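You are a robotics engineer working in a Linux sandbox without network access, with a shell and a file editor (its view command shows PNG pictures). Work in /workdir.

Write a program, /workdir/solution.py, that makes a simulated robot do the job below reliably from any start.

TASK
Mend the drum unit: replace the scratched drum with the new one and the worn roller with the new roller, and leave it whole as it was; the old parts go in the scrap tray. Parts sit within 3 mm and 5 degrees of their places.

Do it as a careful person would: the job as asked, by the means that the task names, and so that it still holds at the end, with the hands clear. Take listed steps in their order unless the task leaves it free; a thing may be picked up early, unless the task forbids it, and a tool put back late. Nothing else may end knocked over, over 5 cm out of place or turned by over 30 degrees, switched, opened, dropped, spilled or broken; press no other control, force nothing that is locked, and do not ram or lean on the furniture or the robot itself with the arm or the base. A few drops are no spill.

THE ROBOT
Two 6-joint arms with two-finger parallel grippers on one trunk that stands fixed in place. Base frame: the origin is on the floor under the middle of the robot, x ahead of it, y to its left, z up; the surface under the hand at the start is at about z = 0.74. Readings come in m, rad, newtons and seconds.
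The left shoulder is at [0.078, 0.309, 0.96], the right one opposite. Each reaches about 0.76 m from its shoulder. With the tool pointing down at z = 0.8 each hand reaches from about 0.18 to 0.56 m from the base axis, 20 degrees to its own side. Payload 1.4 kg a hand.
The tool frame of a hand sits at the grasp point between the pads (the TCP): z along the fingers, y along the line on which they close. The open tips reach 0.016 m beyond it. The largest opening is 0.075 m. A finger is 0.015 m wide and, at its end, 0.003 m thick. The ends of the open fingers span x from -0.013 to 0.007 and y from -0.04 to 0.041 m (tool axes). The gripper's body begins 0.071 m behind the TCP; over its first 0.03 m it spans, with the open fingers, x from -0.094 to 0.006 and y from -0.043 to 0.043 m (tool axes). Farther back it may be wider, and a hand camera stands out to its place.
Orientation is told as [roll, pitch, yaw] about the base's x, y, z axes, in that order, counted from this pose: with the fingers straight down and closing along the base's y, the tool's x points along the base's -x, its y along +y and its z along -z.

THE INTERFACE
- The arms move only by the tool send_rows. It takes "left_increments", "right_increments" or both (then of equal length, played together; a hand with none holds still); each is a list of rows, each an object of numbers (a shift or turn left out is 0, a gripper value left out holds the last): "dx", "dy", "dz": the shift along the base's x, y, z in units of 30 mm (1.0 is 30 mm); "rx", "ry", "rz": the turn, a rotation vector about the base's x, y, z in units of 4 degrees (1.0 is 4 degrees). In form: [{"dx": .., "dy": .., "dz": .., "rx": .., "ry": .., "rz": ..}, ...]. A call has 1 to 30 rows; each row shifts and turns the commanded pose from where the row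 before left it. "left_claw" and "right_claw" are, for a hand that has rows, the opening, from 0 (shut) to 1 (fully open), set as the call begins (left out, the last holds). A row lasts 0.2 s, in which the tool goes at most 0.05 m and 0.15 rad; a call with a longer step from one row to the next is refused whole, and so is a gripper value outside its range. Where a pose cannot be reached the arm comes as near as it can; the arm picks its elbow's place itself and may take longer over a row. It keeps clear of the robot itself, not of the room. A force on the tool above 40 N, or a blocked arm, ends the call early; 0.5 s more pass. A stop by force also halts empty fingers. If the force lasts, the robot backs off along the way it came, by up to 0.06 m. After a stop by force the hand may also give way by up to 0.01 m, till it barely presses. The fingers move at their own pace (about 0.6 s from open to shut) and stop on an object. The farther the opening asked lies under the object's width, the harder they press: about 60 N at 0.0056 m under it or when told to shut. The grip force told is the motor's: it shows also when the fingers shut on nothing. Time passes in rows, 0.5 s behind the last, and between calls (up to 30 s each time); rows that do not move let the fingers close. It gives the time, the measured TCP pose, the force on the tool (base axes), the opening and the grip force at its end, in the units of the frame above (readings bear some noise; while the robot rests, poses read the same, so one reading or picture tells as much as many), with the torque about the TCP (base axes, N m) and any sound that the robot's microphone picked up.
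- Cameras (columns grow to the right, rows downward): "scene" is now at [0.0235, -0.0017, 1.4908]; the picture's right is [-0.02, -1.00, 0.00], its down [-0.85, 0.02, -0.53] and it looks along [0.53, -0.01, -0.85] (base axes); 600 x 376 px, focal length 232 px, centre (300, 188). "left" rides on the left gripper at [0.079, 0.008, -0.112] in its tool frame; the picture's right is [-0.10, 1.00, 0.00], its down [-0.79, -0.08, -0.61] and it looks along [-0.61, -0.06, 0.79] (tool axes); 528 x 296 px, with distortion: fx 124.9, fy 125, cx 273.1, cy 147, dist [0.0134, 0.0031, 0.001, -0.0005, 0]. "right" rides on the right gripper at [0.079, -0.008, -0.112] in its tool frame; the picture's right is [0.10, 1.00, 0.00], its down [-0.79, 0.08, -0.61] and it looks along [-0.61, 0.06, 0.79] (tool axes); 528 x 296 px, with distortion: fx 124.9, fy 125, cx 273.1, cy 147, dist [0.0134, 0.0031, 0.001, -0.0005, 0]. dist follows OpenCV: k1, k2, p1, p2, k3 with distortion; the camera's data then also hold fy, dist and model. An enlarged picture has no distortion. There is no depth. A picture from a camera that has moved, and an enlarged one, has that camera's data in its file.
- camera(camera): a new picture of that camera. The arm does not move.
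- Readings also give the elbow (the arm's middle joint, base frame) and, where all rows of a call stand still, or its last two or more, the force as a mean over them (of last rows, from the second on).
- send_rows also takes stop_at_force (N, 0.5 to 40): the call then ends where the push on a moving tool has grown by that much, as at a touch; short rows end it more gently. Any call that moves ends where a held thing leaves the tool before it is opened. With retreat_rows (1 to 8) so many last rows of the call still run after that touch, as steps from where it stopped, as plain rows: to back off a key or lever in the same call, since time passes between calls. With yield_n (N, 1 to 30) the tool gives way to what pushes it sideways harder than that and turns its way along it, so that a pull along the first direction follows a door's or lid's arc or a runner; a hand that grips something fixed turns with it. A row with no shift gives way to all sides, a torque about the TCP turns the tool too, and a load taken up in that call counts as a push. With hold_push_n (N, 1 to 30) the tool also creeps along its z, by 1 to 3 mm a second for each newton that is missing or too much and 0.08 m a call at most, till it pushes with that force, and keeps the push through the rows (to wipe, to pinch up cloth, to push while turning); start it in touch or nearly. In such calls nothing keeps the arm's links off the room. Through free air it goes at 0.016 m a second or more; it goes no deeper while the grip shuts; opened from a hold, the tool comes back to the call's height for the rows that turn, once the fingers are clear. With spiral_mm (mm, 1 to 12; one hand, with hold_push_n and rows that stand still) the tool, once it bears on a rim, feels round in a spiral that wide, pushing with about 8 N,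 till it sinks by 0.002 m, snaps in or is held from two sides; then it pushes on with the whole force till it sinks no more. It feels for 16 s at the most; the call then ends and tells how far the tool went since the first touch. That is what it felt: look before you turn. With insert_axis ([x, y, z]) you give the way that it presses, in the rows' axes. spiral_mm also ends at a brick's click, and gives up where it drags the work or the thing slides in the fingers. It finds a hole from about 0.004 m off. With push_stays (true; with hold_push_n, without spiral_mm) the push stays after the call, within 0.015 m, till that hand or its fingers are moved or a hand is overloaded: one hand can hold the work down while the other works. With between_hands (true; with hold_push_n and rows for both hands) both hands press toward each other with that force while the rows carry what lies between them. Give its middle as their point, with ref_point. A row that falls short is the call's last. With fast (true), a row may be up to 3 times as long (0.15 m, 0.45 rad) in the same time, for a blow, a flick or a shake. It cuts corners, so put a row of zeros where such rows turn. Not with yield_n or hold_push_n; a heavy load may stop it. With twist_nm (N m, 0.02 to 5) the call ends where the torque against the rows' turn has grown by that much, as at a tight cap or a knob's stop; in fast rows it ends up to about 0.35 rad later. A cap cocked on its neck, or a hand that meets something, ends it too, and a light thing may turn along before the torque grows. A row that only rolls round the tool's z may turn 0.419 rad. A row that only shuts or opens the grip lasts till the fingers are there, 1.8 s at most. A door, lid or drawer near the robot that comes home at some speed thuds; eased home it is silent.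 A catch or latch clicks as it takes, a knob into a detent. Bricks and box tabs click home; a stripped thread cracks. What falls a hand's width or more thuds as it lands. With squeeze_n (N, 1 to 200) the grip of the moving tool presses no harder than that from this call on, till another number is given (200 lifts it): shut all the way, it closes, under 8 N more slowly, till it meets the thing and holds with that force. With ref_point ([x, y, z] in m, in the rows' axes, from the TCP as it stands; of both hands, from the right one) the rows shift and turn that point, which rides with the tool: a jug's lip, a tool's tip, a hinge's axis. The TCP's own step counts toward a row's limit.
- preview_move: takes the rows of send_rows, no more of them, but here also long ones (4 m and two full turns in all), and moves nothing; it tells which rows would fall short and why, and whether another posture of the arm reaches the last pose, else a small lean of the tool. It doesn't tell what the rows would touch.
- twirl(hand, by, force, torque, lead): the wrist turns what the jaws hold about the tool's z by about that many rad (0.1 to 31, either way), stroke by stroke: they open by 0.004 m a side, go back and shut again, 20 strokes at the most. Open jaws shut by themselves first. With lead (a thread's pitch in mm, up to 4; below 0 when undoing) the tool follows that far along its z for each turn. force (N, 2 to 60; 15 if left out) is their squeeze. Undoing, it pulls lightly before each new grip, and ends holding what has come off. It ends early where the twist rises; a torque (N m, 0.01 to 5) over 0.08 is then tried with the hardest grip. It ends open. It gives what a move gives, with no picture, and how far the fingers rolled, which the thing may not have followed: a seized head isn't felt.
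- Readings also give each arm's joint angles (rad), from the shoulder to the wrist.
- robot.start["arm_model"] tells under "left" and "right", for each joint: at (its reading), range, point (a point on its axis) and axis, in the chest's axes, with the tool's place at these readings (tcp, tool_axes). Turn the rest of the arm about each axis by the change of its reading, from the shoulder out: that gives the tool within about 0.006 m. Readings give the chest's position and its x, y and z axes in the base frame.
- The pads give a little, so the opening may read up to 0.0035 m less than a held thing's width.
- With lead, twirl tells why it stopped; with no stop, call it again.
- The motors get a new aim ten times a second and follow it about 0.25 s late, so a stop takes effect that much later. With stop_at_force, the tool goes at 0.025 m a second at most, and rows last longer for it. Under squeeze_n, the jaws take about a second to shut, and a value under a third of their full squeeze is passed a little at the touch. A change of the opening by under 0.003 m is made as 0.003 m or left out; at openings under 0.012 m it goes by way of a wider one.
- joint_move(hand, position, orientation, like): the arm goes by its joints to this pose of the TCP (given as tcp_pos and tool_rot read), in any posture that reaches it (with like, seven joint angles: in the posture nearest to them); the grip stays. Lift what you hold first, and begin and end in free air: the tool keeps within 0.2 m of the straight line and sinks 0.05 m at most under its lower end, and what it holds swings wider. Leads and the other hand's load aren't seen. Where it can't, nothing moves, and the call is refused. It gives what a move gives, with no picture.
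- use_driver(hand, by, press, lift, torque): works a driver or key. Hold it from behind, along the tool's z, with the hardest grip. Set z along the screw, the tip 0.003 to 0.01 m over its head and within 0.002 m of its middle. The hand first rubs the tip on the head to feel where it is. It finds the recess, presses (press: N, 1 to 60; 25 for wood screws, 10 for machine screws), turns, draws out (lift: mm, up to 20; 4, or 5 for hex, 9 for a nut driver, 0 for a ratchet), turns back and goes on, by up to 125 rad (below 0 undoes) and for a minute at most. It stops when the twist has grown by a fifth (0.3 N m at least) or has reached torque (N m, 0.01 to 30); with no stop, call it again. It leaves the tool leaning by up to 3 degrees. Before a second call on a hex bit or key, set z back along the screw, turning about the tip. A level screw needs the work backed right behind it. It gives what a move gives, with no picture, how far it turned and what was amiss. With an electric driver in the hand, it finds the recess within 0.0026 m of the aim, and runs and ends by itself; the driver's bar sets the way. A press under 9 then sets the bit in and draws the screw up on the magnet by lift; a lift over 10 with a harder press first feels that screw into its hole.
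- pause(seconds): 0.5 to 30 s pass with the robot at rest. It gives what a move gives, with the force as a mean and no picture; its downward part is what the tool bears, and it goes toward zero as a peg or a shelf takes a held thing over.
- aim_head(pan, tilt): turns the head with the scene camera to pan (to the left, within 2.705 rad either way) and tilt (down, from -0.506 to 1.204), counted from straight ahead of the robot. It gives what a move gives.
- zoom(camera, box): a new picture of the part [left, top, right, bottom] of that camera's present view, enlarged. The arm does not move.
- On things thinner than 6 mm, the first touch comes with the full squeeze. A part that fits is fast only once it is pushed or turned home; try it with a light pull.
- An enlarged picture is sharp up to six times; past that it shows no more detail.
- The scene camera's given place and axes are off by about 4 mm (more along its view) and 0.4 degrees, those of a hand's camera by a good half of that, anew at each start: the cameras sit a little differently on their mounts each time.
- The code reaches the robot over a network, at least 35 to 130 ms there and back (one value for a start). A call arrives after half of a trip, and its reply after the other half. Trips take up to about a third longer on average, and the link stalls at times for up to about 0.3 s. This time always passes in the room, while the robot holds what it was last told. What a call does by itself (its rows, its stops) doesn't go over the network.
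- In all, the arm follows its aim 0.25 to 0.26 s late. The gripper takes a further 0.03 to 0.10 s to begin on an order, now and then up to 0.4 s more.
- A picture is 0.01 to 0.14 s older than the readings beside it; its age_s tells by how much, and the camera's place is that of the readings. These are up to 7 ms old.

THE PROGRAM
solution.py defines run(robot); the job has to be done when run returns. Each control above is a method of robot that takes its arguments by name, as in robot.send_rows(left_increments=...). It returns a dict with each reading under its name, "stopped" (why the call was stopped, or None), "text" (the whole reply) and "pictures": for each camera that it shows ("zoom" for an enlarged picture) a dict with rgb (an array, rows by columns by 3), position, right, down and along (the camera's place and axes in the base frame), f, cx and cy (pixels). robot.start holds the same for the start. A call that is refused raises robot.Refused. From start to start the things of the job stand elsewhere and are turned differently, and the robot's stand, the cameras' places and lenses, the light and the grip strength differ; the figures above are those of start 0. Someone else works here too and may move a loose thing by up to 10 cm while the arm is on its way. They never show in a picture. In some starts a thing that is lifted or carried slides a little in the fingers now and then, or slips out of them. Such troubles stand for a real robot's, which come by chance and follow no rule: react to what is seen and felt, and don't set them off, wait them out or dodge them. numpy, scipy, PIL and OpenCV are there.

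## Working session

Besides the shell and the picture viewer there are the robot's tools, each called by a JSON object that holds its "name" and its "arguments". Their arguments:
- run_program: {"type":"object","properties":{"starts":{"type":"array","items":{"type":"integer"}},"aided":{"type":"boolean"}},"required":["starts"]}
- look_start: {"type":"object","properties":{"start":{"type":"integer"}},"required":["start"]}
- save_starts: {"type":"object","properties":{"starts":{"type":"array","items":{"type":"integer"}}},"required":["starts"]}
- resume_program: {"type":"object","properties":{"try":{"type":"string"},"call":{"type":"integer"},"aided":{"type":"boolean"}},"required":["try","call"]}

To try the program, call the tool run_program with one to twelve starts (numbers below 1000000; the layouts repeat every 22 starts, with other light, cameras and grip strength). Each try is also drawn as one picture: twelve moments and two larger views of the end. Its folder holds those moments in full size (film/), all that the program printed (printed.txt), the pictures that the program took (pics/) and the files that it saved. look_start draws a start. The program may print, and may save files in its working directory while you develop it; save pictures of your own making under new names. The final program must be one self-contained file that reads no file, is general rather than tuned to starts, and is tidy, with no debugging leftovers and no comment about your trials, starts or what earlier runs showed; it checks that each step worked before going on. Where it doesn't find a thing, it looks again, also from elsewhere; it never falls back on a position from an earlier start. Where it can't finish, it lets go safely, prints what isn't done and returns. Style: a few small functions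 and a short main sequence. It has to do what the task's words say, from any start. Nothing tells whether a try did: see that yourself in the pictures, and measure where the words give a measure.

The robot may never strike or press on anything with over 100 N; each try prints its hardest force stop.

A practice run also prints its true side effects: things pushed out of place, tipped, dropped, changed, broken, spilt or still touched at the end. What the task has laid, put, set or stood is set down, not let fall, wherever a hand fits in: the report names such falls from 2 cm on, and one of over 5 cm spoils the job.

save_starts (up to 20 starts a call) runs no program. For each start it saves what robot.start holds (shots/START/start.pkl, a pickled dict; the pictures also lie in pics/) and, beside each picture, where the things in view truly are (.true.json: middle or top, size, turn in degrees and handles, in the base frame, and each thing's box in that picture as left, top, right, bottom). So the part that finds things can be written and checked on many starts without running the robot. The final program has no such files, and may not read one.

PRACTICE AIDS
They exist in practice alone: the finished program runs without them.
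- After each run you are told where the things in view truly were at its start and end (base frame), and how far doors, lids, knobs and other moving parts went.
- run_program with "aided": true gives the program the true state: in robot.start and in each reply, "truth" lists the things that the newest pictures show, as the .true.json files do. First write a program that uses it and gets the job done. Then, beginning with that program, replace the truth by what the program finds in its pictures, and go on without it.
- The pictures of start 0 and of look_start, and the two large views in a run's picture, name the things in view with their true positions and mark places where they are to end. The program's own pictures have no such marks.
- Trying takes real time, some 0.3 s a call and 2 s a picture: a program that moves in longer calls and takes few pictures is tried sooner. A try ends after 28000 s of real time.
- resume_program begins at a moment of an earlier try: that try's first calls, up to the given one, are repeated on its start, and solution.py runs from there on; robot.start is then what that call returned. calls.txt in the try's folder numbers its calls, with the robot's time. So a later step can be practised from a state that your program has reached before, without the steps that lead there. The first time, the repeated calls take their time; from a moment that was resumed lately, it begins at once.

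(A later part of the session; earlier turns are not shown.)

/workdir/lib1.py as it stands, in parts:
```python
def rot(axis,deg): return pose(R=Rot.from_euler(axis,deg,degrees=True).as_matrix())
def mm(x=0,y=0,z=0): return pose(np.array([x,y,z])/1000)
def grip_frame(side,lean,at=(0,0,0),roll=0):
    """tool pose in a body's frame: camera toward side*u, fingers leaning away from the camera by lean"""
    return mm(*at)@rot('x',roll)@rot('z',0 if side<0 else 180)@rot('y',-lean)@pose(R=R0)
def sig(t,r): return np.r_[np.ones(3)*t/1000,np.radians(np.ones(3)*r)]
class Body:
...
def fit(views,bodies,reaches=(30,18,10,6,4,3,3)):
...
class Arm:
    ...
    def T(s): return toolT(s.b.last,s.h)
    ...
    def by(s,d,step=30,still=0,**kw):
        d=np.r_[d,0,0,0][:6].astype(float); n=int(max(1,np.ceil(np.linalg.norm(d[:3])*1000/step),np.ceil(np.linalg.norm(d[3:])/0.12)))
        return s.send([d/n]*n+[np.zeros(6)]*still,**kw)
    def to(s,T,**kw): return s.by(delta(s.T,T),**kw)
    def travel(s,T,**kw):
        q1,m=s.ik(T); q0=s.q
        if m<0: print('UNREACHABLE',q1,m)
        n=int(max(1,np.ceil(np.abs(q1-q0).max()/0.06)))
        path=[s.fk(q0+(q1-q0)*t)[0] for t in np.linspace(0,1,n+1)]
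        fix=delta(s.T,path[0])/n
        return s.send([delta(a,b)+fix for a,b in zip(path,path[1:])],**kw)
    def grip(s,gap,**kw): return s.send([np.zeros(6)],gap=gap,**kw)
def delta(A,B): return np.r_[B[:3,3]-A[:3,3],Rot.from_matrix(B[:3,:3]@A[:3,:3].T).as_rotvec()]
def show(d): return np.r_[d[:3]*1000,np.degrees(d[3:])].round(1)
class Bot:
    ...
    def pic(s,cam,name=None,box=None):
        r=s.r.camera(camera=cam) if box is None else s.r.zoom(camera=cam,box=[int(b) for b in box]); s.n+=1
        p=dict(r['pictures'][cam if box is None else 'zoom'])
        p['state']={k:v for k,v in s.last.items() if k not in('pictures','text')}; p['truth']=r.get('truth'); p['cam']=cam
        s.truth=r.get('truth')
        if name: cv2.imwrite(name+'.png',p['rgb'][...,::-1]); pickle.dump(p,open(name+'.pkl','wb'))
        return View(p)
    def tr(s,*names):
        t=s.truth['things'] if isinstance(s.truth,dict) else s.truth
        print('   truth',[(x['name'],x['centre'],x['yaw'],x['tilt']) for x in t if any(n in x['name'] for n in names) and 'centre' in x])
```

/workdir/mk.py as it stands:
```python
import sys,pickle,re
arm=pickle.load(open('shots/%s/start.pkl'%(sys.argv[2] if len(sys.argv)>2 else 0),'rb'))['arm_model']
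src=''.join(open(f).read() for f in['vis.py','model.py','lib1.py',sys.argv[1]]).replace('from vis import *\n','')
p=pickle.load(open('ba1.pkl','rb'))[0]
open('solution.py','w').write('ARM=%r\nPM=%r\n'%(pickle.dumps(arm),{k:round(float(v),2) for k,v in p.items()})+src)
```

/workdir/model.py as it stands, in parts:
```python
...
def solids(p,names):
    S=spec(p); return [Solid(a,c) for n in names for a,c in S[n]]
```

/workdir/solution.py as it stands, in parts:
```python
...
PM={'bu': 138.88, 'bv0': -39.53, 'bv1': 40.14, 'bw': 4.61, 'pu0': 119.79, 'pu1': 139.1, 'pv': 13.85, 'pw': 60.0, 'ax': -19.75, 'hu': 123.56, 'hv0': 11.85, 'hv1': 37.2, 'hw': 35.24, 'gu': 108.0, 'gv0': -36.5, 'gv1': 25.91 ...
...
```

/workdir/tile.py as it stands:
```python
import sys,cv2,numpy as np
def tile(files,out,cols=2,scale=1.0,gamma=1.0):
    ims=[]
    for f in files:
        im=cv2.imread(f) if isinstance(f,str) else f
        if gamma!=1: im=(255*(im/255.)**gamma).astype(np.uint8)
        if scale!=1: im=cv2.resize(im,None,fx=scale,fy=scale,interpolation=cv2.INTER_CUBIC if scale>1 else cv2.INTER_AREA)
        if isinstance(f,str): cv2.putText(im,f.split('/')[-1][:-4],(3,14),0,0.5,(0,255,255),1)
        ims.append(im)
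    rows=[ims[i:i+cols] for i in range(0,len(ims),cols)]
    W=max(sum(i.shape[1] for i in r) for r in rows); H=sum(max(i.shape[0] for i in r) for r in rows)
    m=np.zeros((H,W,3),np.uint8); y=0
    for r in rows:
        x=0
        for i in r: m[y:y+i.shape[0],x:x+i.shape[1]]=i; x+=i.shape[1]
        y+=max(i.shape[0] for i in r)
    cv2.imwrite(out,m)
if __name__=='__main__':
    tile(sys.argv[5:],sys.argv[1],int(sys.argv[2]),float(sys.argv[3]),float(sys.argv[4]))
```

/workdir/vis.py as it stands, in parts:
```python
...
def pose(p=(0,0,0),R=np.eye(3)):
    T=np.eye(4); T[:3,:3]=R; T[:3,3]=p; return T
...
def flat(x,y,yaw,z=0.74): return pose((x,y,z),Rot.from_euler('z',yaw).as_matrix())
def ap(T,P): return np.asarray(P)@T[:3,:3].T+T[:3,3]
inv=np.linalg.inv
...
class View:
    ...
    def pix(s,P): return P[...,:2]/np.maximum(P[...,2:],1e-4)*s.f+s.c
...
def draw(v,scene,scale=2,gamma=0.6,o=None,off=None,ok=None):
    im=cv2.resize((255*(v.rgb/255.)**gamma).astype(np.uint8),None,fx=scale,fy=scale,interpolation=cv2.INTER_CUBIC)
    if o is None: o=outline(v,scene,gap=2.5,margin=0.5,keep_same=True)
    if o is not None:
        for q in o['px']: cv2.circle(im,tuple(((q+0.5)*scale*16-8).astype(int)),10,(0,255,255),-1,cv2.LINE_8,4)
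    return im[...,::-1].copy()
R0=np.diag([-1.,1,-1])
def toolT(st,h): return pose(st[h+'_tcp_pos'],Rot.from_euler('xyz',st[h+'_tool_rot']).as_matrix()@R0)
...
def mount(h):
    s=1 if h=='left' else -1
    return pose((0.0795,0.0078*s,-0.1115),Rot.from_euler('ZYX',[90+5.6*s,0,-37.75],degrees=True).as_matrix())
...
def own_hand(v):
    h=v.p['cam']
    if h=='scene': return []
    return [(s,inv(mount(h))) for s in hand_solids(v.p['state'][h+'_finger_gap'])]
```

{"name": "run_program", "arguments": {"starts": [0], "aided": true}}

```text
start 0: the program ran to its end; ended at 41 s after 72 calls; force stops 0; side effects: wj guard is still touched; picture: runs/007_start0/film.png
truly, at the start (base frame, m): drum housing middle [0.441, -0.073, 0.77], turned -88.0 degrees; new roller middle [0.486, 0.13, 0.758], turned 15.0 degrees; new drum middle [0.474, 0.173, 0.764], turned 15.0 degrees; drum guard middle [0.436, -0.073, 0.796], turned -88.0 degrees; bearing clip middle [0.418, 0.055, 0.802], turned -88.0 degrees; bearing clip middle [0.425, -0.201, 0.802], turned -88.0 degrees; scratched drum middle [0.422, -0.073, 0.784], turned -88.0 degrees; scrap top [0.555, -0.313, 0.744], turned -90.0 degrees; memory card middle [0.435, 0.312, 0.761], turned -90.0 degrees; memory card middle [0.47, 0.312, 0.761], turned -90.0 degrees; push pin middle [0.512, 0.369, 0.766], turned 90.0 degrees; push pin middle [0.512, 0.331, 0.766], turned 90.0 degrees; push pin middle [0.512, 0.293, 0.766], turned 90.0 degrees; main board middle [0.52, 0.54, 0.759], turned -90.0 degrees; scrap tray middle [0.555, -0.313, 0.756], turned -90.0 degrees; push pin middle [0.512, 0.255, 0.766], turned 90.0 degrees
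truly, at the end (base frame, m): drum housing middle [0.445, -0.072, 0.794], turned -88.0 degrees; new roller middle [0.486, 0.13, 0.758], turned 15.0 degrees; new drum middle [0.474, 0.173, 0.764], turned 15.0 degrees; drum guard middle [0.44, -0.072, 0.82], turned -88.0 degrees; bearing clip middle [0.421, 0.055, 0.826], turned -88.0 degrees; bearing clip middle [0.429, -0.201, 0.825], turned -88.0 degrees; scratched drum middle [0.425, -0.073, 0.808], turned -88.0 degrees; worn roller middle [0.426, -0.073, 0.79], turned -88.0 degrees; scrap top [0.555, -0.313, 0.744], turned -90.0 degrees; roller rest middle [0.479, 0.154, 0.752], turned 15.0 degrees; scrap tray middle [0.555, -0.313, 0.756], turned -90.0 degrees; memory card middle [0.435, 0.312, 0.761], turned -90.0 degrees; memory carton middle [0.275, 0.14, 0.748], turned -98.0 degrees; memory card middle [0.47, 0.312, 0.761], turned -90.0 degrees; push pin middle [0.512, 0.369, 0.766], turned 90.0 degrees; main board middle [0.52, 0.54, 0.759], turned -90.0 degrees
0. ] [243. 275.] hand in unit [  10.9    9.9   93.2    0.    -0.6 -180. ]
#49  r t 26.5 p [452.7 -86.3 838.5] rpy [ 0.5  0.  87.9] F [-2.1, -1.3, -0.2] g 40.0 0.1  
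  see [-0.1  0.2 -0.3  0.1  0.  -0.1] [263. 300.] hand in unit [   9.3   14.5   97.7   -0.1    0.1 -179.9]
#51  r t 27.4 p [450.4 -88.1 835.3] rpy [ 0.8  0.3 87.9] F [3.5, 1.8, -0.2] g 40.0 0.0  
  see [ 0.2  0.1  0.5  0.  -0.1  0. ] [264. 303.] hand in unit [  11.2   12.3   94.     0.4   -0.4 -180. ]
#53  r t 28.3 p [452.3 -86.  822.9] rpy [ 0.5  0.1 88. ] F [-0.7, 0.1, 0.5] g 40.0 0.0  
  see [-0.6  0.9 -0.6 -0.   0.   0.1] [263. 299.] hand in unit [  10.    14.7   82.2    0.     0.1 -180. ]
#55  r t 29.5 p [451.  -86.2 822.8] rpy [ 0.6  0.  87.9] F [3.34, 2.48, 1.72] g 13.2 60.1  
  see [ 2.8 -0.4  0.2  0.  -0.3  0.1] [270. 304.] hand in unit [  9.9  11.1  81.8   0.1   0.6 179.8]
#57  r t 31.0 p [451.3 -85.8 823.1] rpy [ 0.7  0.  88. ] F [-4.38, -3.07, -3.16] g 13.2 59.4  
   truth [('drum housing', [0.443, -0.073, 0.77], -88.0, 0), ('drum guard', [0.439, -0.073, 0.796], -88.0, 0)]
#59  r t 32.5 p [453.2 -84.5 825. ] rpy [ 0.4 -0.2 88. ] F [-1.34, -0.93, -5.58] g 13.2 59.6  
   truth [('drum housing', [0.446, -0.071, 0.771], -88.0, 1), ('drum guard', [0.441, -0.071, 0.797], -88.0, 1)]
#61  r t 33.9 p [453.9 -84.4 827.7] rpy [ 0.4 -0.2 87.9] F [1.22, 0.54, -6.27] g 13.2 60.2  
   truth [('drum housing', [0.446, -0.071, 0.774], -88.0, 1), ('drum guard', [0.442, -0.071, 0.8], -88.0, 1)]
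#63  r t 35.4 p [454.2 -85.2 833.4] rpy [ 0.4 -0.2 87.9] F [-0.97, -0.71, -6.02] g 13.2 60.7  
   truth [('drum housing', [0.446, -0.071, 0.779], -88.0, 1), ('drum guard', [0.442, -0.071, 0.805], -88.0, 1)]
#65  r t 36.8 p [453.  -85.3 836.9] rpy [ 0.4 -0.1 87.9] F [1.43, 0.92, -5.31] g 13.2 60.3  
   truth [('drum housing', [0.445, -0.071, 0.783], -88.0, 0), ('drum guard', [0.441, -0.072, 0.809], -88.0, 0)]
#67  r t 38.3 p [454.1 -85.5 840.9] rpy [ 0.4 -0.2 87.9] F [-2.45, -1.43, -5.3] g 13.2 60.1  
   truth [('drum housing', [0.446, -0.071, 0.787], -88.0, 1), ('drum guard', [0.441, -0.071, 0.813], -88.0, 1)]
#69  r t 39.7 p [452.9 -85.1 843.8] rpy [ 0.4 -0.2 88. ] F [3.13, 1.98, -5.41] g 13.2 59.8  
   truth [('drum housing', [0.445, -0.071, 0.79], -88.0, 1), ('drum guard', [0.441, -0.072, 0.815], -88.0, 1)]
#71  r t 41.2 p [452.1 -86.  848.4] rpy [ 0.5 -0.1 88. ] F [-0.51, -0.66, -5.64] g 13.2 60.0  
   truth [('drum housing', [0.444, -0.072, 0.794], -88.0, 0), ('drum guard', [0.44, -0.072, 0.82], -88.0, 0)]
```

```bash
cd /workdir/runs; d=$(ls -d */ | tail -1); cat $d/printed.txt
```

```text
#1  r t 4.8 p [456.  -82.5 856.6] rpy [ 0.  -0.1 91.3] F [-7.1, -4.0, -0.1] g 40.0 0.0  
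  see [-4.2 -1.   1.4  0.1 -0.1 -3.5] [247. 305.] hand in unit [   7.7   19.7  115.2   -0.1   -0.2 -176.9]
#3  r t 5.8 p [448.6 -83.5 833.6] rpy [ 0.1  0.  88.9] F [5.5, 3.1, -0.2] g 40.0 0.0  
  see [-0.1 -0.5  0.   0.   0.7 -0.1] [262. 294.] hand in unit [   8.6   11.3   92.3    0.1    0.6 -179.2]
#5  r t 6.7 p [451.4 -85.1 838.1] rpy [ 0.  -0.1 88.1] F [5.1, 4.0, -0.6] g 40.0 0.1  
  see [ 0.8 -2.  -0.2 -0.1  0.1 -0.3] [261. 293.] hand in unit [   8.1   13.2   97.    -0.1    0.9 -179.7]
#7  r t 7.6 p [452.1 -87.6 835.8] rpy [ 0.5  0.  87.6] F [-4.0, -2.9, 0.7] g 40.0 0.0  
  see [-0.2  0.3 -0.2 -0.   0.1 -0. ] [264. 304.] hand in unit [ 10.9  14.2  95.    0.   -0.2 179.8]
#9  r t 8.5 p [451.  -87.  835.6] rpy [ 0.8 -0.  87.6] F [-0.8, -0.4, 0.6] g 40.0 0.0  
  see [-0.5  0.5  0.2 -0.   0.   0.1] [265. 304.] hand in unit [ 10.8  13.5  94.5   0.1   0.2 179.7]
#11  r t 9.4 p [450.2 -86.5 834.9] rpy [ 0.8  0.1 88.1] F [3.3, 1.8, 0.6] g 40.0 0.1  
  see [-0.1  1.1  0.2  0.  -0.1  0.2] [264. 304.] hand in unit [  11.5   13.    93.6    0.2   -0.4 -180. ]
#13  r t 10.3 p [451.6 -86.2 835.2] rpy [ 0.7  0.  88. ] F [0.5, 0.1, -0.6] g 40.0 0.0  
  see [ 0.2 -0.7 -0.  -0.   0.  -0. ] [266. 303.] hand in unit [ 10.5  14.1  93.9   0.1   0.2 180. ]
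#15  r t 11.2 p [453.  -86.  835.8] rpy [ 0.7  0.  87.9] F [-5.9, -4.3, -0.4] g 40.0 0.1  
  see [-0.  -0.5 -0.5  0.   0.1 -0.1] [263. 299.] hand in unit [  9.7  15.4  95.    0.1   0.  180. ]
#17  r t 12.1 p [453.5 -86.1 835.5] rpy [ 0.8  0.  87.9] F [-6.8, -2.8, -0.1] g 40.0 0.0  
  see [ 0.3 -0.6 -0.  -0.1 -0.  -0.1] [262. 300.] hand in unit [   9.2   15.7   94.8   -0.2   -0.3 -180. ]
#19  r t 13.0 p [453.8 -86.  835.7] rpy [ 0.7  0.  87.9] F [-3.3, -1.8, -0.4] g 40.0 0.0  
  see [ 0.2  0.2  0.1  0.  -0.   0. ] [263. 300.] hand in unit [   9.3   15.8   94.8   -0.1   -0.1 -180. ]
#21  r t 13.9 p [454.  -86.4 835.9] rpy [ 0.7  0.  87.9] F [-0.7, -0.6, 0.0] g 40.0 0.0  
  see [ 0.1 -0.2  0.1  0.  -0.  -0. ] [265. 302.] hand in unit [   9.4   16.    94.9   -0.1   -0.2 -180. ]
#23  r t 14.8 p [451.6 -87.8 834.7] rpy [ 1.   0.2 88. ] F [5.3, 3.3, -0.3] g 40.0 0.0  
  see [ 0.5  0.5  0.4  0.1 -0.1  0. ] [263. 304.] hand in unit [  11.3   13.3   93.3    0.3   -0.8 -179.9]
#25  r t 15.7 p [450.7 -87.7 835. ] rpy [ 1.   0.2 88.1] F [3.5, 3.1, -1.1] g 40.0 0.1  
  see [-0.7  0.5 -0.1 -0.   0.   0.1] [263. 303.] hand in unit [  11.8   13.1   93.7    0.2   -0.8 -179.9]
#27  r t 16.6 p [449.  -87.5 833.8] rpy [ 1.1  0.3 88.2] F [3.2, 2.0, -0.5] g 40.0 0.1  
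  see [-0.4  0.7 -0.2 -0.  -0.   0.1] [264. 301.] hand in unit [  12.5   11.8   92.7    0.4   -0.9 -179.9]
#29  r t 17.5 p [448.  -87.7 834.5] rpy [ 1.   0.2 88.2] F [2.3, 0.7, 0.6] g 40.0 0.1  
  see [ 0.3 -0.4  0.  -0.1 -0.1 -0. ] [261. 299.] hand in unit [  12.4   10.7   93.3    0.1   -0.9 -179.9]
#31  r t 18.4 p [449.1 -86.3 835.9] rpy [ 0.8  0.1 88.2] F [-1.9, -0.9, 1.1] g 40.0 0.0  
  see [-0.7  0.5 -0.3 -0.   0.2  0. ] [265. 303.] hand in unit [  11.5   12.1   95.1   -0.    -0.2 -179.9]
#33  r t 19.3 p [448.6 -84.7 835.5] rpy [ 0.8  0.1 88.2] F [-4.1, -2.3, -0.5] g 40.0 0.1  
  see [ 0.  -0.1  0.2  0.  -0.  -0. ] [263. 297.] hand in unit [   9.7   11.6   94.5    0.    -0.3 -179.9]
#35  r t 20.2 p [448.9 -83.8 835.7] rpy [ 0.7  0.  88.2] F [-2.2, -2.4, -0.1] g 40.0 0.0  
  see [ 0.2 -0.1 -0.1  0.   0.   0. ] [257. 293.] hand in unit [   8.7   11.7   94.9   -0.1   -0.1 -179.9]
#37  r t 21.1 p [448.9 -83.8 835.8] rpy [ 0.7  0.  88.2] F [-3.4, -2.4, 0.0] g 40.0 0.1  
  see [ 0. -0.  0.  0.  0.  0.] [256. 292.] hand in unit [   8.7   11.7   94.9   -0.1   -0.1 -179.9]
#39  r t 22.0 p [448.9 -83.8 835.7] rpy [ 0.7  0.  88.2] F [-1.4, -1.1, 1.2] g 40.0 0.1  
  see [ 0. -0. -0.  0. -0. -0.] [256. 292.] hand in unit [   8.6   11.7   94.9   -0.    -0.1 -179.9]
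#41  r t 22.9 p [449.2 -84.5 835.9] rpy [ 0.7  0.  88.1] F [0.8, 0.7, -0.5] g 40.0 0.0  
  see [ 0.1 -0.6  0.2  0.   0.  -0.1] [256. 292.] hand in unit [   8.7   11.8   94.9   -0.    -0.1 -179.9]
#43  r t 23.8 p [447.8 -85.7 834.8] rpy [ 1.   0.2 88.1] F [5.1, 3.6, 0.1] g 40.0 0.0  
  see [ 0.4 -0.4 -0.1 -0.1 -0.2  0. ] [244. 278.] hand in unit [   9.6   10.3   93.8    0.3   -0.9 -179.9]
#45  r t 24.7 p [447.9 -87.4 834.3] rpy [ 1.   0.2 88. ] F [2.4, 1.8, -1.2] g 40.0 0.0  
  see [ 0.6 -0.7  0.2 -0.   0.1 -0.1] [245. 274.] hand in unit [  10.7    9.8   93.1    0.2   -0.7 -179.9]
#47  r t 25.6 p [448.1 -87.8 834.4] rpy [ 1.   0.2 87.9] F [2.7, 2.9, -0.3] g 40.0 0.0  
  see [ 0.1 -0.2 -0.  -0.1  0.  -0. ] [243. 275.] hand in unit [  10.9    9.9   93.2    0.    -0.6 -180. ]
#49  r t 26.5 p [452.7 -86.3 838.5] rpy [ 0.5  0.  87.9] F [-2.1, -1.3, -0.2] g 40.0 0.1  
  see [-0.1  0.2 -0.3  0.1  0.  -0.1] [263. 300.] hand in unit [   9.3   14.5   97.7   -0.1    0.1 -179.9]
#51  r t 27.4 p [450.4 -88.1 835.3] rpy [ 0.8  0.3 87.9] F [3.5, 1.8, -0.2] g 40.0 0.0  
  see [ 0.2  0.1  0.5  0.  -0.1  0. ] [264. 303.] hand in unit [  11.2   12.3   94.     0.4   -0.4 -180. ]
#53  r t 28.3 p [452.3 -86.  822.9] rpy [ 0.5  0.1 88. ] F [-0.7, 0.1, 0.5] g 40.0 0.0  
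  see [-0.6  0.9 -0.6 -0.   0.   0.1] [263. 299.] hand in unit [  10.    14.7   82.2    0.     0.1 -180. ]
#55  r t 29.5 p [451.  -86.2 822.8] rpy [ 0.6  0.  87.9] F [3.34, 2.48, 1.72] g 13.2 60.1  
  see [ 2.8 -0.4  0.2  0.  -0.3  0.1] [270. 304.] hand in unit [  9.9  11.1  81.8   0.1   0.6 179.8]
#57  r t 31.0 p [451.3 -85.8 823.1] rpy [ 0.7  0.  88. ] F [-4.38, -3.07, -3.16] g 13.2 59.4  
   truth [('drum housing', [0.443, -0.073, 0.77], -88.0, 0), ('drum guard', [0.439, -0.073, 0.796], -88.0, 0)]
#59  r t 32.5 p [453.2 -84.5 825. ] rpy [ 0.4 -0.2 88. ] F [-1.34, -0.93, -5.58] g 13.2 59.6  
   truth [('drum housing', [0.446, -0.071, 0.771], -88.0, 1), ('drum guard', [0.441, -0.071, 0.797], -88.0, 1)]
#61  r t 33.9 p [453.9 -84.4 827.7] rpy [ 0.4 -0.2 87.9] F [1.22, 0.54, -6.27] g 13.2 60.2  
   truth [('drum housing', [0.446, -0.071, 0.774], -88.0, 1), ('drum guard', [0.442, -0.071, 0.8], -88.0, 1)]
#63  r t 35.4 p [454.2 -85.2 833.4] rpy [ 0.4 -0.2 87.9] F [-0.97, -0.71, -6.02] g 13.2 60.7  
   truth [('drum housing', [0.446, -0.071, 0.779], -88.0, 1), ('drum guard', [0.442, -0.071, 0.805], -88.0, 1)]
#65  r t 36.8 p [453.  -85.3 836.9] rpy [ 0.4 -0.1 87.9] F [1.43, 0.92, -5.31] g 13.2 60.3  
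   truth [('drum housing', [0.445, -0.071, 0.783], -88.0, 0), ('drum guard', [0.441, -0.072, 0.809], -88.0, 0)]
#67  r t 38.3 p [454.1 -85.5 840.9] rpy [ 0.4 -0.2 87.9] F [-2.45, -1.43, -5.3] g 13.2 60.1  
   truth [('drum housing', [0.446, -0.071, 0.787], -88.0, 1), ('drum guard', [0.441, -0.071, 0.813], -88.0, 1)]
#69  r t 39.7 p [452.9 -85.1 843.8] rpy [ 0.4 -0.2 88. ] F [3.13, 1.98, -5.41] g 13.2 59.8  
   truth [('drum housing', [0.445, -0.071, 0.79], -88.0, 1), ('drum guard', [0.441, -0.072, 0.815], -88.0, 1)]
#71  r t 41.2 p [452.1 -86.  848.4] rpy [ 0.5 -0.1 88. ] F [-0.51, -0.66, -5.64] g 13.2 60.0  
   truth [('drum housing', [0.444, -0.072, 0.794], -88.0, 0), ('drum guard', [0.44, -0.072, 0.82], -88.0, 0)]
```

```bash
cd /workdir; cat > lib2.py <<'E'
def see(b,a,U,names,name=None,box=(130,0,420,163),reaches=(30,18,10,6,4,3,3),s=(5,3)):
    v=b.pic(a.h,name,box); body=Body(solids(PM,names) if isinstance(names[0],str) else names,U,sig(*s),pose(a.T[:3,3])); fit([v],[body],reaches)
    print('  see',show(delta(U,body.T)),body.count,'hand in unit',show(delta(np.eye(4),inv(body.T)@a.T@pose(R=R0))))
    if name: cv2.imwrite(name+'_fit.png',draw(v,[(s,inv(v.T)@body.T) for s in body.solids]+own_hand(v),1))
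    return body.T
FINE=(12,8,5,4,3,3)
E
sed -i "s/'lib1.py',sys/'lib1.py','lib2.py',sys/" mk.py
cat > e.py <<'E'
def run(robot):
    b=Bot(robot); a=b.right; l=b.left; N=['housing','guard','clips','drum']
    U=flat(0.441,-0.073,np.radians(-88.3))
    H=mm(-65,34,35)@rot('z',90)@rot('x',-35)@pose(R=R0)@mm(z=-16)
    l.travel(mm(z=70)@U@H,gap=0)
    V=see(b,l,U,N,'h0')
    l.to(mm(z=35)@V@H); V=see(b,l,V,N,'h1',reaches=FINE)
    l.to(mm(z=8)@V@H); V=see(b,l,V,N,'h2',reaches=FINE)
    r=l.by([0,0,0],still=3,hold_push_n=25,push_stays=True,insert_axis=[0,0,-1]); print(r['text'])
    V=see(b,l,V,N,'h3',reaches=FINE)
    G=grip_frame(1,25,(10,11,78))
    a.travel(mm(z=40)@U@G,gap=40)
    U=see(b,a,U,N,'g0')
    for k in range(2):
        a.to(mm(z=20)@U@G); U=see(b,a,U,N,reaches=FINE)
    a.to(mm(z=0)@U@G); U=see(b,a,U,N,'g1',reaches=FINE)
    a.grip(0); U=see(b,a,U,N,'g2',reaches=FINE)
    b.pic('scene','both',[200,100,420,238])
    for k in range(10):
        a.by([0,0,0.004],step=2,still=2); b.pic('scene',f's{k}',[268,165,368,227]); b.tr('guard','housing'); print('   left',l.T[:3,3]*1000,b.last['left_wrist_force'])
E
python3 mk.py e.py
```

```text
(no output)
```

{"name": "run_program", "arguments": {"starts": [0], "aided": true}}

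```text
start 0: the program ran to its end; ended at 33 s after 39 calls; force stops 0; side effects: wj housing is still touched; wj guard is still touched; picture: runs/008_start0/film.png
truly, at the start (base frame, m): drum housing middle [0.441, -0.073, 0.77], turned -88.0 degrees; new roller middle [0.486, 0.13, 0.758], turned 15.0 degrees; new drum middle [0.474, 0.173, 0.764], turned 15.0 degrees; drum guard middle [0.436, -0.073, 0.796], turned -88.0 degrees; bearing clip middle [0.418, 0.055, 0.802], turned -88.0 degrees; bearing clip middle [0.425, -0.201, 0.802], turned -88.0 degrees; scratched drum middle [0.422, -0.073, 0.784], turned -88.0 degrees; scrap top [0.555, -0.313, 0.744], turned -90.0 degrees; memory card middle [0.435, 0.312, 0.761], turned -90.0 degrees; memory card middle [0.47, 0.312, 0.761], turned -90.0 degrees; push pin middle [0.512, 0.369, 0.766], turned 90.0 degrees; push pin middle [0.512, 0.331, 0.766], turned 90.0 degrees; push pin middle [0.512, 0.293, 0.766], turned 90.0 degrees; main board middle [0.52, 0.54, 0.759], turned -90.0 degrees; scrap tray middle [0.555, -0.313, 0.756], turned -90.0 degrees; push pin middle [0.512, 0.255, 0.766], turned 90.0 degrees
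truly, at the end (base frame, m): drum housing middle [0.441, -0.084, 0.77], turned -89.0 degrees; new roller middle [0.486, 0.13, 0.758], turned 15.0 degrees; new drum middle [0.474, 0.173, 0.764], turned 15.0 degrees; drum guard middle [0.437, -0.084, 0.83], turned -89.0 degrees; bearing clip middle [0.419, 0.043, 0.802], turned -89.0 degrees; bearing clip middle [0.424, -0.213, 0.802], turned -89.0 degrees; scratched drum middle [0.422, -0.085, 0.784], turned -89.0 degrees; worn roller middle [0.422, -0.085, 0.766], turned -89.0 degrees; scrap top [0.555, -0.313, 0.744], turned -90.0 degrees; roller rest middle [0.479, 0.154, 0.752], turned 15.0 degrees; memory carton middle [0.275, 0.14, 0.748], turned -98.0 degrees; scrap tray middle [0.555, -0.313, 0.756], turned -90.0 degrees; finned cooler middle [0.597, 0.282, 0.762], turned -90.0 degrees; memory card middle [0.47, 0.312, 0.761], turned -90.0 degrees; memory card middle [0.435, 0.312, 0.761], turned -90.0 degrees; cooler holder middle [0.53, 0.312, 0.749], turned -90.0 degrees
25.1  86.5] F [-0.99, -0.93, 1.09] g 13.2 59.9  
   truth [('drum housing', [0.441, -0.082, 0.77], -89.0, 0), ('drum guard', [0.437, -0.082, 0.796], -89.0, 0)]
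   left [475.4  -4.2 780.9] [-1.5, 5.1, 15.9]
#22  r t 21.0 p [449.8 -92.9 820.6] rpy [  2.8 -25.1  86.6] F [1.93, 0.69, -5.95] g 13.2 60.4  
   truth [('drum housing', [0.441, -0.083, 0.77], -89.0, 0), ('drum guard', [0.437, -0.083, 0.796], -89.0, 0)]
   left [475.6  -4.4 780.9] [-1.3, 4.5, 15.4]
#24  r t 22.5 p [448.8 -93.8 825.3] rpy [  2.9 -24.9  86.4] F [1.82, 0.45, -4.7] g 13.2 59.6  ['heard: pop']
   truth [('drum housing', [0.441, -0.084, 0.77], -89.0, 0), ('drum guard', [0.436, -0.084, 0.801], -89.0, 0)]
   left [475.4  -5.5 780.9] [-1.4, 2.9, 14.5]
#26  r t 23.9 p [448.1 -93.8 829.3] rpy [  2.9 -24.9  86.5] F [0.23, 0.16, -2.3] g 13.2 60.3  
   truth [('drum housing', [0.441, -0.084, 0.77], -89.0, 0), ('drum guard', [0.436, -0.084, 0.805], -89.0, 0)]
   left [475.4  -5.6 780.9] [-1.9, 2.9, 14.8]
#28  r t 25.4 p [447.7 -94.2 833.5] rpy [  2.9 -24.8  86.4] F [0.4, 0.01, -2.07] g 13.2 60.7  
   truth [('drum housing', [0.441, -0.084, 0.77], -89.0, 0), ('drum guard', [0.435, -0.084, 0.809], -89.0, 0)]
   left [475.4  -5.7 780.9] [-0.8, 3.2, 14.1]
#30  r t 26.8 p [448.8 -93.4 837.2] rpy [  2.8 -24.9  86.5] F [-0.5, -0.63, -1.91] g 13.2 59.9  
   truth [('drum housing', [0.441, -0.084, 0.77], -89.0, 0), ('drum guard', [0.436, -0.084, 0.813], -89.0, 0)]
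   left [475.4  -5.8 780.9] [-1.1, 2.7, 15.3]
#32  r t 28.3 p [448.4 -94.2 842.3] rpy [  2.9 -24.9  86.4] F [-1.14, -0.18, -1.83] g 13.2 59.9  
   truth [('drum housing', [0.441, -0.084, 0.77], -89.0, 0), ('drum guard', [0.436, -0.084, 0.818], -89.0, 0)]
   left [475.4  -5.8 781. ] [-2.0, 3.5, 15.3]
#34  r t 29.7 p [448.9 -93.4 845.7] rpy [  2.8 -24.9  86.5] F [-1.15, -0.68, -1.91] g 13.2 60.0  
   truth [('drum housing', [0.441, -0.084, 0.77], -89.0, 0), ('drum guard', [0.436, -0.084, 0.821], -89.0, 0)]
   left [475.5  -5.9 781. ] [-1.4, 4.2, 13.9]
#36  r t 31.1 p [448.8 -94.5 849.9] rpy [  2.9 -24.9  86.4] F [-1.41, -0.33, -1.69] g 13.2 59.8  
   truth [('drum housing', [0.441, -0.084, 0.77], -89.0, 0), ('drum guard', [0.436, -0.084, 0.826], -89.0, 0)]
   left [475.5  -6.  781. ] [-0.6, 2.6, 15.2]
#38  r t 32.6 p [449.4 -93.6 854.5] rpy [  2.8 -24.9  86.5] F [1.07, 0.57, -1.67] g 13.2 59.5  
   truth [('drum housing', [0.441, -0.084, 0.77], -89.0, 0), ('drum guard', [0.437, -0.084, 0.83], -89.0, 0)]
   left [475.5  -6.  781. ] [-0.7, 3.3, 14.3]
```

```bash
cd /workdir/runs; d=$(ls -d */ | tail -1); cd $d; head -45 printed.txt; python3 ../../tile.py ../../v/a.png 3 1.0 0.6 h1_fit.png h3_fit.png g2_fit.png both.png s3.png s9.png
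```

```text
#1  l t 4.0 p [472.8   3.3 857. ] rpy [-34.9   0.1   1.9] F [1.3, -0.9, 0.7] g 0.0 46.5  
  see [-1.4  7.2  0.6  0.2 -2.4 -4.7] [422. 528.] hand in unit [-71.2  34.4 114.7 -28.5 -27.1  92.4]
#3  l t 5.3 p [474.8   6.7 825.4] rpy [-34.7  -2.2  -3. ] F [-5.6, 1.6, 1.5] g 0.0 46.3  
  see [-0.5  0.5 -0.4 -0.3  0.2 -0.1] [520. 598.] hand in unit [-73.7  35.1  84.  -27.1 -27.1  87. ]
#5  l t 6.3 p [476.3   6.  799.7] rpy [-35.   -2.8  -2.9] F [1.0, 0.0, 2.2] g 0.0 46.1  
  see [-1.   0.2 -0.8  0.  -0.   0. ] [575. 690.] hand in unit [-72.9  36.8  58.9 -27.  -27.8  87. ]
#7  l t 8.0 p [474.8   3.3 783.6] rpy [-37.3  -1.7  -3.2] F [-2.1, 1.78, 5.53] g 0.0 46.4  
clock: 8.0
left_tcp_pos: [0.4748, 0.0033, 0.7836]
left_tool_rot: [-0.651, -0.03, -0.056]
left_wrist_force: [-5.4, 5.6, 9.3]
left_mean force: [-2.1, 1.78, 5.53]
left_still pressing with: 25
left_torque: [0.02, -0.06, -0.01]
left_finger_gap: 0.0
left_finger_force: 46.4
left_joint angles: [0.407, 1.056, 0.0, 1.169, 0.634, 0.976, 0.428]
left_elbow: [0.289, 0.201, 1.0898]
right_tcp_pos: [0.3253, -0.2232, 0.994]
right_tool_rot: [0.004, 0.0, 0.004]
right_wrist_force: [-0.1, -0.6, 1.3]
right_mean force: [-0.06, -0.14, 0.31]
right_torque: [0.03, 0.01, 0.01]
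right_finger_gap: 0.075
right_finger_force: 0.0
right_joint angles: [0.243, 0.178, 0.0, 1.576, 1.388, 1.567, 0.239]
right_elbow: [0.1251, -0.284, 1.22]
left joints allow a turn about the tool's z of: [2.443, -1.571]
chest position: [0.0001, -0.0001, 0.9601]
chest axes: [[1.0, 0.0, 0.0001], [0.0, 1.0, -0.0001], [-0.0001, 0.0001, 1.0]]
head pan, tilt: [-0.024, 1.014]
  see [-2.2 -0.4 -1.6  0.2 -0.3 -0.3] [543. 766.] hand in unit [-71.   36.9  43.9 -30.  -28.8  86.8]
#9  r t 13.6 p [452.2 -84.7 858.6] rpy [  0.1 -24.6  91.3] F [-6.6, -2.7, -0.5] g 40.0 0.0  
  see [-7.3 -8.1 -1.   0.   2.5 -3.5] [372. 417.] hand in unit [   3.    13.5  120.3  -37.4    2.5 -172.4]
#11  r t 14.6 p [447.8 -91.5 836.4] rpy [  2.6 -25.3  87.4] F [0.2, -0.4, 1.5] g 40.0 0.1  
  see [ 1.4 -2.1  0.1  0.1 -0.1 -0.3] [346. 370.] hand in unit [   7.7    9.    97.8  -39.2   -0.2 -175.1]
#13  r t 15.6 p [448.6 -92.8 836.2] rpy [  2.5 -25.3  87.1] F [-1.2, 0.1, 1.9] g 40.0 0.0  
  see [-0.  -0.2 -0.   0.  -0.  -0. ] [361. 390.] hand in unit [   8.7    9.9   97.6  -39.3   -0.  -175.4]
#15  r t 16.6 p [449.4 -93.3 818.7] rpy [  2.6 -24.9  86.6] F [1.0, 0.9, 6.0] g 40.0 1.0  
  see [ 0.6 -0.6 -0.2  0.1  0.  -0. ] [312. 359.] hand in unit [  8.5  10.7  80.4  38.5  -0.  175.7]
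#17  r t 17.9 p [449.4 -93.  818.7] rpy [  2.8 -25.1  86.5] F [-2.34, -1.19, 6.69] g 13.2 60.4  
  see [-0.2 -0.3 -0.6 -0.1 -0.   0.1] [301. 355.] hand in unit [  8.1  10.9  81.   39.    0.3 175.5]
#20  r t 19.6 p [449.7 -93.  819.4] rpy [  2.8 -25.1  86.5] F [-0.99, -0.93, 1.09] g 13.2 59.9  
   truth [('drum housing', [0.441, -0.082, 0.77], -89.0, 0), ('drum guard', [0.437, -0.082, 0.796], -89.0, 0)]
   left [475.4  -4.2 780.9] [-1.5, 5.1, 15.9]
```

View /workdir/v/a.png

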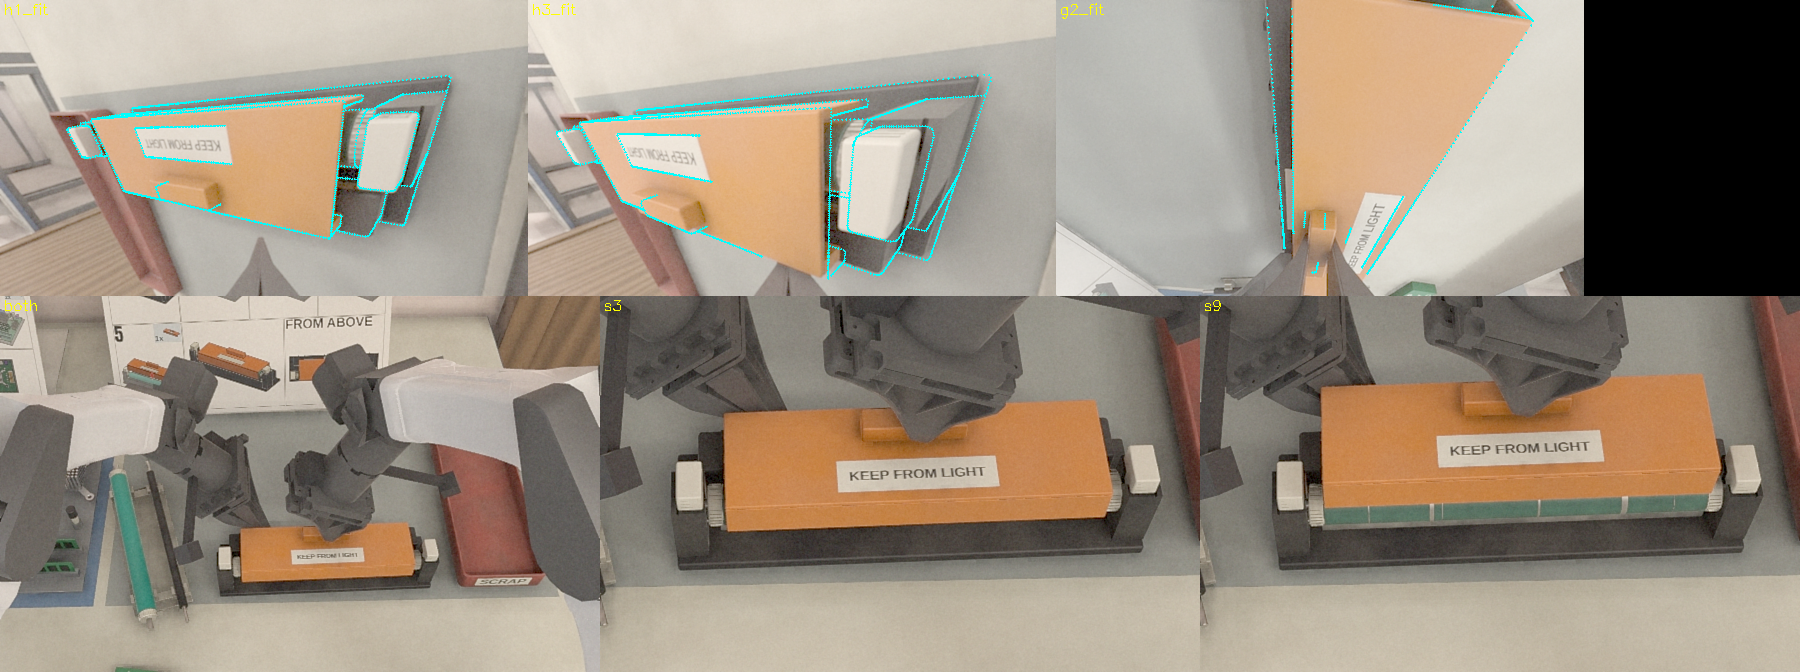

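```bash
cd /workdir; cat >> lib2.py <<'E'
def around(b,cam,name,P,w):
    if cam=='scene':
        if not hasattr(b,'sv'): b.sv=b.pic('scene')
        v=b.sv; q=v.pix(ap(inv(v.T),P)); h=w*376/600
    else:
        X=ap(inv(toolT(b.last,cam)@mount(cam)),P); q=X[:2]/X[2]*125+[273,147]; h=w*296/528
        q=np.clip(q,[w/2,h/2],[528-w/2,296-h/2])
    return b.pic(cam,name,[q[0]-w/2,q[1]-h/2,q[0]+w/2,q[1]+h/2])
def show(d): return np.r_[d[:3]*1000,np.degrees(d[3:])].round(1)
E
sed -i "s/show(delta(np.eye(4),inv(body.T)@a.T@pose(R=R0))))/ap(inv(body.T),a.T[:3,3])*1000)/" lib2.py
cat > e.py <<'E'
def run(robot):
    b=Bot(robot); a=b.right; l=b.left; N=['housing','guard','clips','drum']
    U=flat(0.441,-0.073,np.radians(-88.3))
    G=grip_frame(1,25,(10,11,81))
    a.travel(mm(z=40)@U@G,gap=40)
    R=see(b,a,U,N)
    H=mm(-116,24,35)@rot('z',90)@rot('x',-25)@pose(R=R0)@mm(z=-16)
    l.travel(mm(z=70)@U@H,gap=0)
    V=see(b,l,U,N)
    l.to(mm(z=35)@V@H); V=see(b,l,V,N,reaches=FINE)
    l.to(mm(z=8)@V@H); V=see(b,l,V,N,reaches=FINE)
    l.to(mm(z=-6)@V@H,step=5,still=2); l.by([0,0,-0.004],still=2)
    a.to(mm(z=20)@R@G); R=see(b,a,R,N,reaches=FINE)
    a.to(mm(z=0)@R@G); R=see(b,a,R,N,reaches=FINE)
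    a.grip(0)
    for k in range(4):
        a.by([0,0,0.004],step=2,still=2); b.pic('scene',f's{k}',[268,165,368,227]); b.tr('guard','housing'); print('   left',l.T[:3,3]*1000,b.last['left_wrist_force'])
    a.by([0,0,0.04]); l.by([0,0,0.06]); 
    l.travel(flat(0.30,0.15,np.radians(-90),0.84)@grip_frame(-1,60),gap=75)
    a.travel(flat(0.29,-0.15,np.radians(-90),0.92)@grip_frame(1,25))
    around(b,'left','gu0',a.T[:3,3]+[-0.01,0.03,-0.02],160)
    l.travel(flat(0.37,0.10,np.radians(-120),0.87)@grip_frame(-1,65))
    around(b,'left','gu1',a.T[:3,3]+[-0.01,0.03,-0.02],160)
    around(b,'scene','gu2',a.T[:3,3]+[-0.01,0.0,-0.02],130)
    a.travel(flat(0.29,-0.15,np.radians(-90),0.82)@grip_frame(1,25))
    a.by([0,0,-0.045],stop_at_force=6,step=5); a.grip(40); a.by([0,0,0.05]); around(b,'scene','gp',np.array([0.28,-0.14,0.75]),120); b.tr('guard','housing')
    N=['housing','clips','drum']
    l.travel(flat(0.30,0.2,0,0.9)@grip_frame(-1,0))
    around(b,'scene','n0',U[:3,3]+[0,0,0.03],100)
    a.travel(U@mm(20,0,130)@rot('z',90)@pose(R=R0),gap=75); b.pic('right','n1',[150,30,400,170])
    a.travel(U@mm(80,60,110)@rot('z',90)@pose(R=R0),gap=75); b.pic('right','n2',[190,10,400,128])
    # clip
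    G=grip_frame(1,15,(128,-19.7,77))
    a.travel(mm(z=30)@R@G,gap=50); R=see(b,a,R,N,'c0')
    H=mm(0,22,35)@rot('z',90)@rot('x',-35)@pose(R=R0)@mm(z=-16)
    l.travel(mm(z=60)@V@H,gap=0); V=see(b,l,V,N,'c1')
    l.to(mm(z=8)@V@H); V=see(b,l,V,N,'c2',reaches=FINE)
    l.to(mm(z=-6)@V@H,step=5,still=2); l.by([0,0,-0.004],still=2)
    a.to(mm(z=15)@R@G); R=see(b,a,R,N,reaches=FINE)
    a.to(mm(z=2)@R@G); R=see(b,a,R,N,'c3',reaches=FINE)
    a.grip(0)
    for k in range(6):
        a.by([0,0,0.004],step=2,still=2); b.pic('scene',f't{k}',[268,165,368,227]); b.tr('clip','housing'); print('   left',l.T[:3,3]*1000,b.last['left_wrist_force'])
    a.by([0,0,0.02]); l.by([0,0,0.06]); around(b,'right','c4',a.T[:3,3]-[0,0,0.03],100); around(b,'scene','c5',a.T[:3,3]-[0,0,0.03],50)
E
python3 mk.py e.py
```

```text
(no output)
```

{"name": "run_program", "arguments": {"starts": [0], "aided": true}}

```text
start 0: the program ran to its end; ended at 90 s after 73 calls; force stops 0; side effects: wj clip2 is still touched; picture: runs/009_start0/film.png
truly, at the start (base frame, m): drum housing middle [0.441, -0.073, 0.77], turned -88.0 degrees; new roller middle [0.486, 0.13, 0.758], turned 15.0 degrees; new drum middle [0.474, 0.173, 0.764], turned 15.0 degrees; drum guard middle [0.436, -0.073, 0.796], turned -88.0 degrees; bearing clip middle [0.418, 0.055, 0.802], turned -88.0 degrees; bearing clip middle [0.425, -0.201, 0.802], turned -88.0 degrees; scratched drum middle [0.422, -0.073, 0.784], turned -88.0 degrees; scrap top [0.555, -0.313, 0.744], turned -90.0 degrees; memory card middle [0.435, 0.312, 0.761], turned -90.0 degrees; memory card middle [0.47, 0.312, 0.761], turned -90.0 degrees; push pin middle [0.512, 0.369, 0.766], turned 90.0 degrees; push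 pin middle [0.512, 0.331, 0.766], turned 90.0 degrees; push pin middle [0.512, 0.293, 0.766], turned 90.0 degrees; main board middle [0.52, 0.54, 0.759], turned -90.0 degrees; scrap tray middle [0.555, -0.313, 0.756], turned -90.0 degrees; push pin middle [0.512, 0.255, 0.766], turned 90.0 degrees
truly, at the end (base frame, m): drum housing middle [0.432, -0.09, 0.77], turned -89.0 degrees; new roller middle [0.486, 0.13, 0.758], turned 15.0 degrees; new drum middle [0.474, 0.173, 0.764], turned 15.0 degrees; drum guard middle [0.28, -0.143, 0.761], turned -86.0 degrees; bearing clip middle [0.412, 0.038, 0.802], turned -89.0 degrees; bearing clip middle [0.416, -0.212, 0.844], turned -90.0 degrees; scratched drum middle [0.413, -0.09, 0.784], turned -89.0 degrees; worn roller middle [0.412, -0.091, 0.766], turned -90.0 degrees; scrap top [0.555, -0.313, 0.744], turned -90.0 degrees; scrap tray middle [0.555, -0.313, 0.756], turned -90.0 degrees; roller rest middle [0.479, 0.154, 0.752], turned 15.0 degrees; memory carton middle [0.275, 0.14, 0.748], turned -98.0 degrees; leaflet middle [0.818, 0.012, 0.873], turned -88.0 degrees; finned cooler middle [0.597, 0.282, 0.762], turned -90.0 degrees; memory card middle [0.47, 0.312, 0.761], turned -90.0 degrees; memory card middle [0.435, 0.312, 0.761], turned -90.0 degrees
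 [ 412.8 -212.7  834. ] rpy [  1.7 -14.8  87.1] F [2.0, 0.6, 1.1] g 50.1 0.1  
  see [ 0.4 -1.3  1.8  0.7  0.5  0.1] [139. 159.] hand in unit [125.14 -21.93  94.82]
#55  r t 78.2 p [ 413.7 -216.5  817.5] rpy [  2.3 -15.2  86.8] F [-0.3, -0.2, 1.5] g 50.1 0.0  
  see [ 1.4  0.5 -2.4 -0.6 -0.5 -0.2] [ 95. 126.] hand in unit [130.4  -20.58  79.73]
#57  r t 79.3 p [ 414.7 -216.3  817.4] rpy [  2.1 -15.6  86.8] F [1.06, 0.09, 0.63] g 23.0 59.7  
#58  r t 80.7 p [ 414.3 -216.4  818.1] rpy [  2.1 -15.5  86.8] F [0.89, 0.23, -5.46] g 23.0 59.5  
   truth [('drum housing', [0.434, -0.083, 0.77], -89.0, 0), ('bearing clip', [0.414, 0.045, 0.802], -89.0, 0), ('bearing clip', [0.417, -0.211, 0.802], -89.0, 0)]
   left [456.6 -60.5 786.4] [-2.6, 2.9, 5.4]
#60  r t 82.1 p [ 413.  -216.3  821.1] rpy [  2.4 -15.3  86.6] F [1.22, 0.07, -6.26] g 23.0 59.9  
   truth [('drum housing', [0.433, -0.084, 0.772], -90.0, 1), ('bearing clip', [0.414, 0.044, 0.802], -90.0, 1), ('bearing clip', [0.415, -0.212, 0.805], -90.0, 0)]
   left [456.  -61.3 787.4] [-2.7, 2.6, 5.5]
#62  r t 83.6 p [ 413.  -217.4  824.7] rpy [  2.6 -14.9  86.5] F [0.23, 0.26, -7.22] g 23.0 59.8  
   truth [('drum housing', [0.433, -0.086, 0.773], -90.0, 1), ('bearing clip', [0.414, 0.043, 0.803], -90.0, 1), ('bearing clip', [0.415, -0.213, 0.808], -90.0, 1)]
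   left [455.9 -62.7 788.6] [-2.5, 2.6, 5.7]
#64  r t 85.0 p [ 412.1 -217.7  828. ] rpy [  2.7 -14.5  86.4] F [0.96, 0.12, -7.97] g 23.0 60.3  
   truth [('drum housing', [0.432, -0.087, 0.775], -90.0, 2), ('bearing clip', [0.413, 0.042, 0.803], -90.0, 2), ('bearing clip', [0.414, -0.214, 0.811], -90.0, 1)]
   left [455.5 -63.8 789.5] [-3.0, 2.5, 5.7]
#66  r t 86.5 p [ 411.3 -218.7  831.2] rpy [  2.8 -14.1  86.3] F [0.57, 0.21, -8.93] g 23.0 60.6  
   truth [('drum housing', [0.432, -0.089, 0.777], -90.0, 3), ('bearing clip', [0.413, 0.041, 0.803], -90.0, 3), ('bearing clip', [0.413, -0.215, 0.814], -90.0, 2)]
   left [455.1 -65.  790.7] [-2.3, 2.2, 6.3]
#68  r t 88.0 p [ 414.3 -216.2  839.5] rpy [  2.3 -15.   86.5] F [2.38, 0.79, -1.02] g 23.0 60.4  ['heard: pop']
   truth [('drum housing', [0.432, -0.09, 0.77], -89.0, 0), ('bearing clip', [0.412, 0.038, 0.802], -89.0, 0), ('bearing clip', [0.417, -0.212, 0.824], -90.0, 1)]
   left [457.3 -62.4 786.3] [0.8, 0.9, 3.6]
#70  r t 88.8 p [ 413.3 -216.3  860. ] rpy [  2.1 -15.1  86.6] F [-0.9, -0.1, -1.8] g 23.0 59.6  
#71  l t 89.8 p [455.8 -57.1 838.3] rpy [-37.1   2.9  -3.8] F [-7.0, 2.9, -0.6] g 0.0 45.2
```

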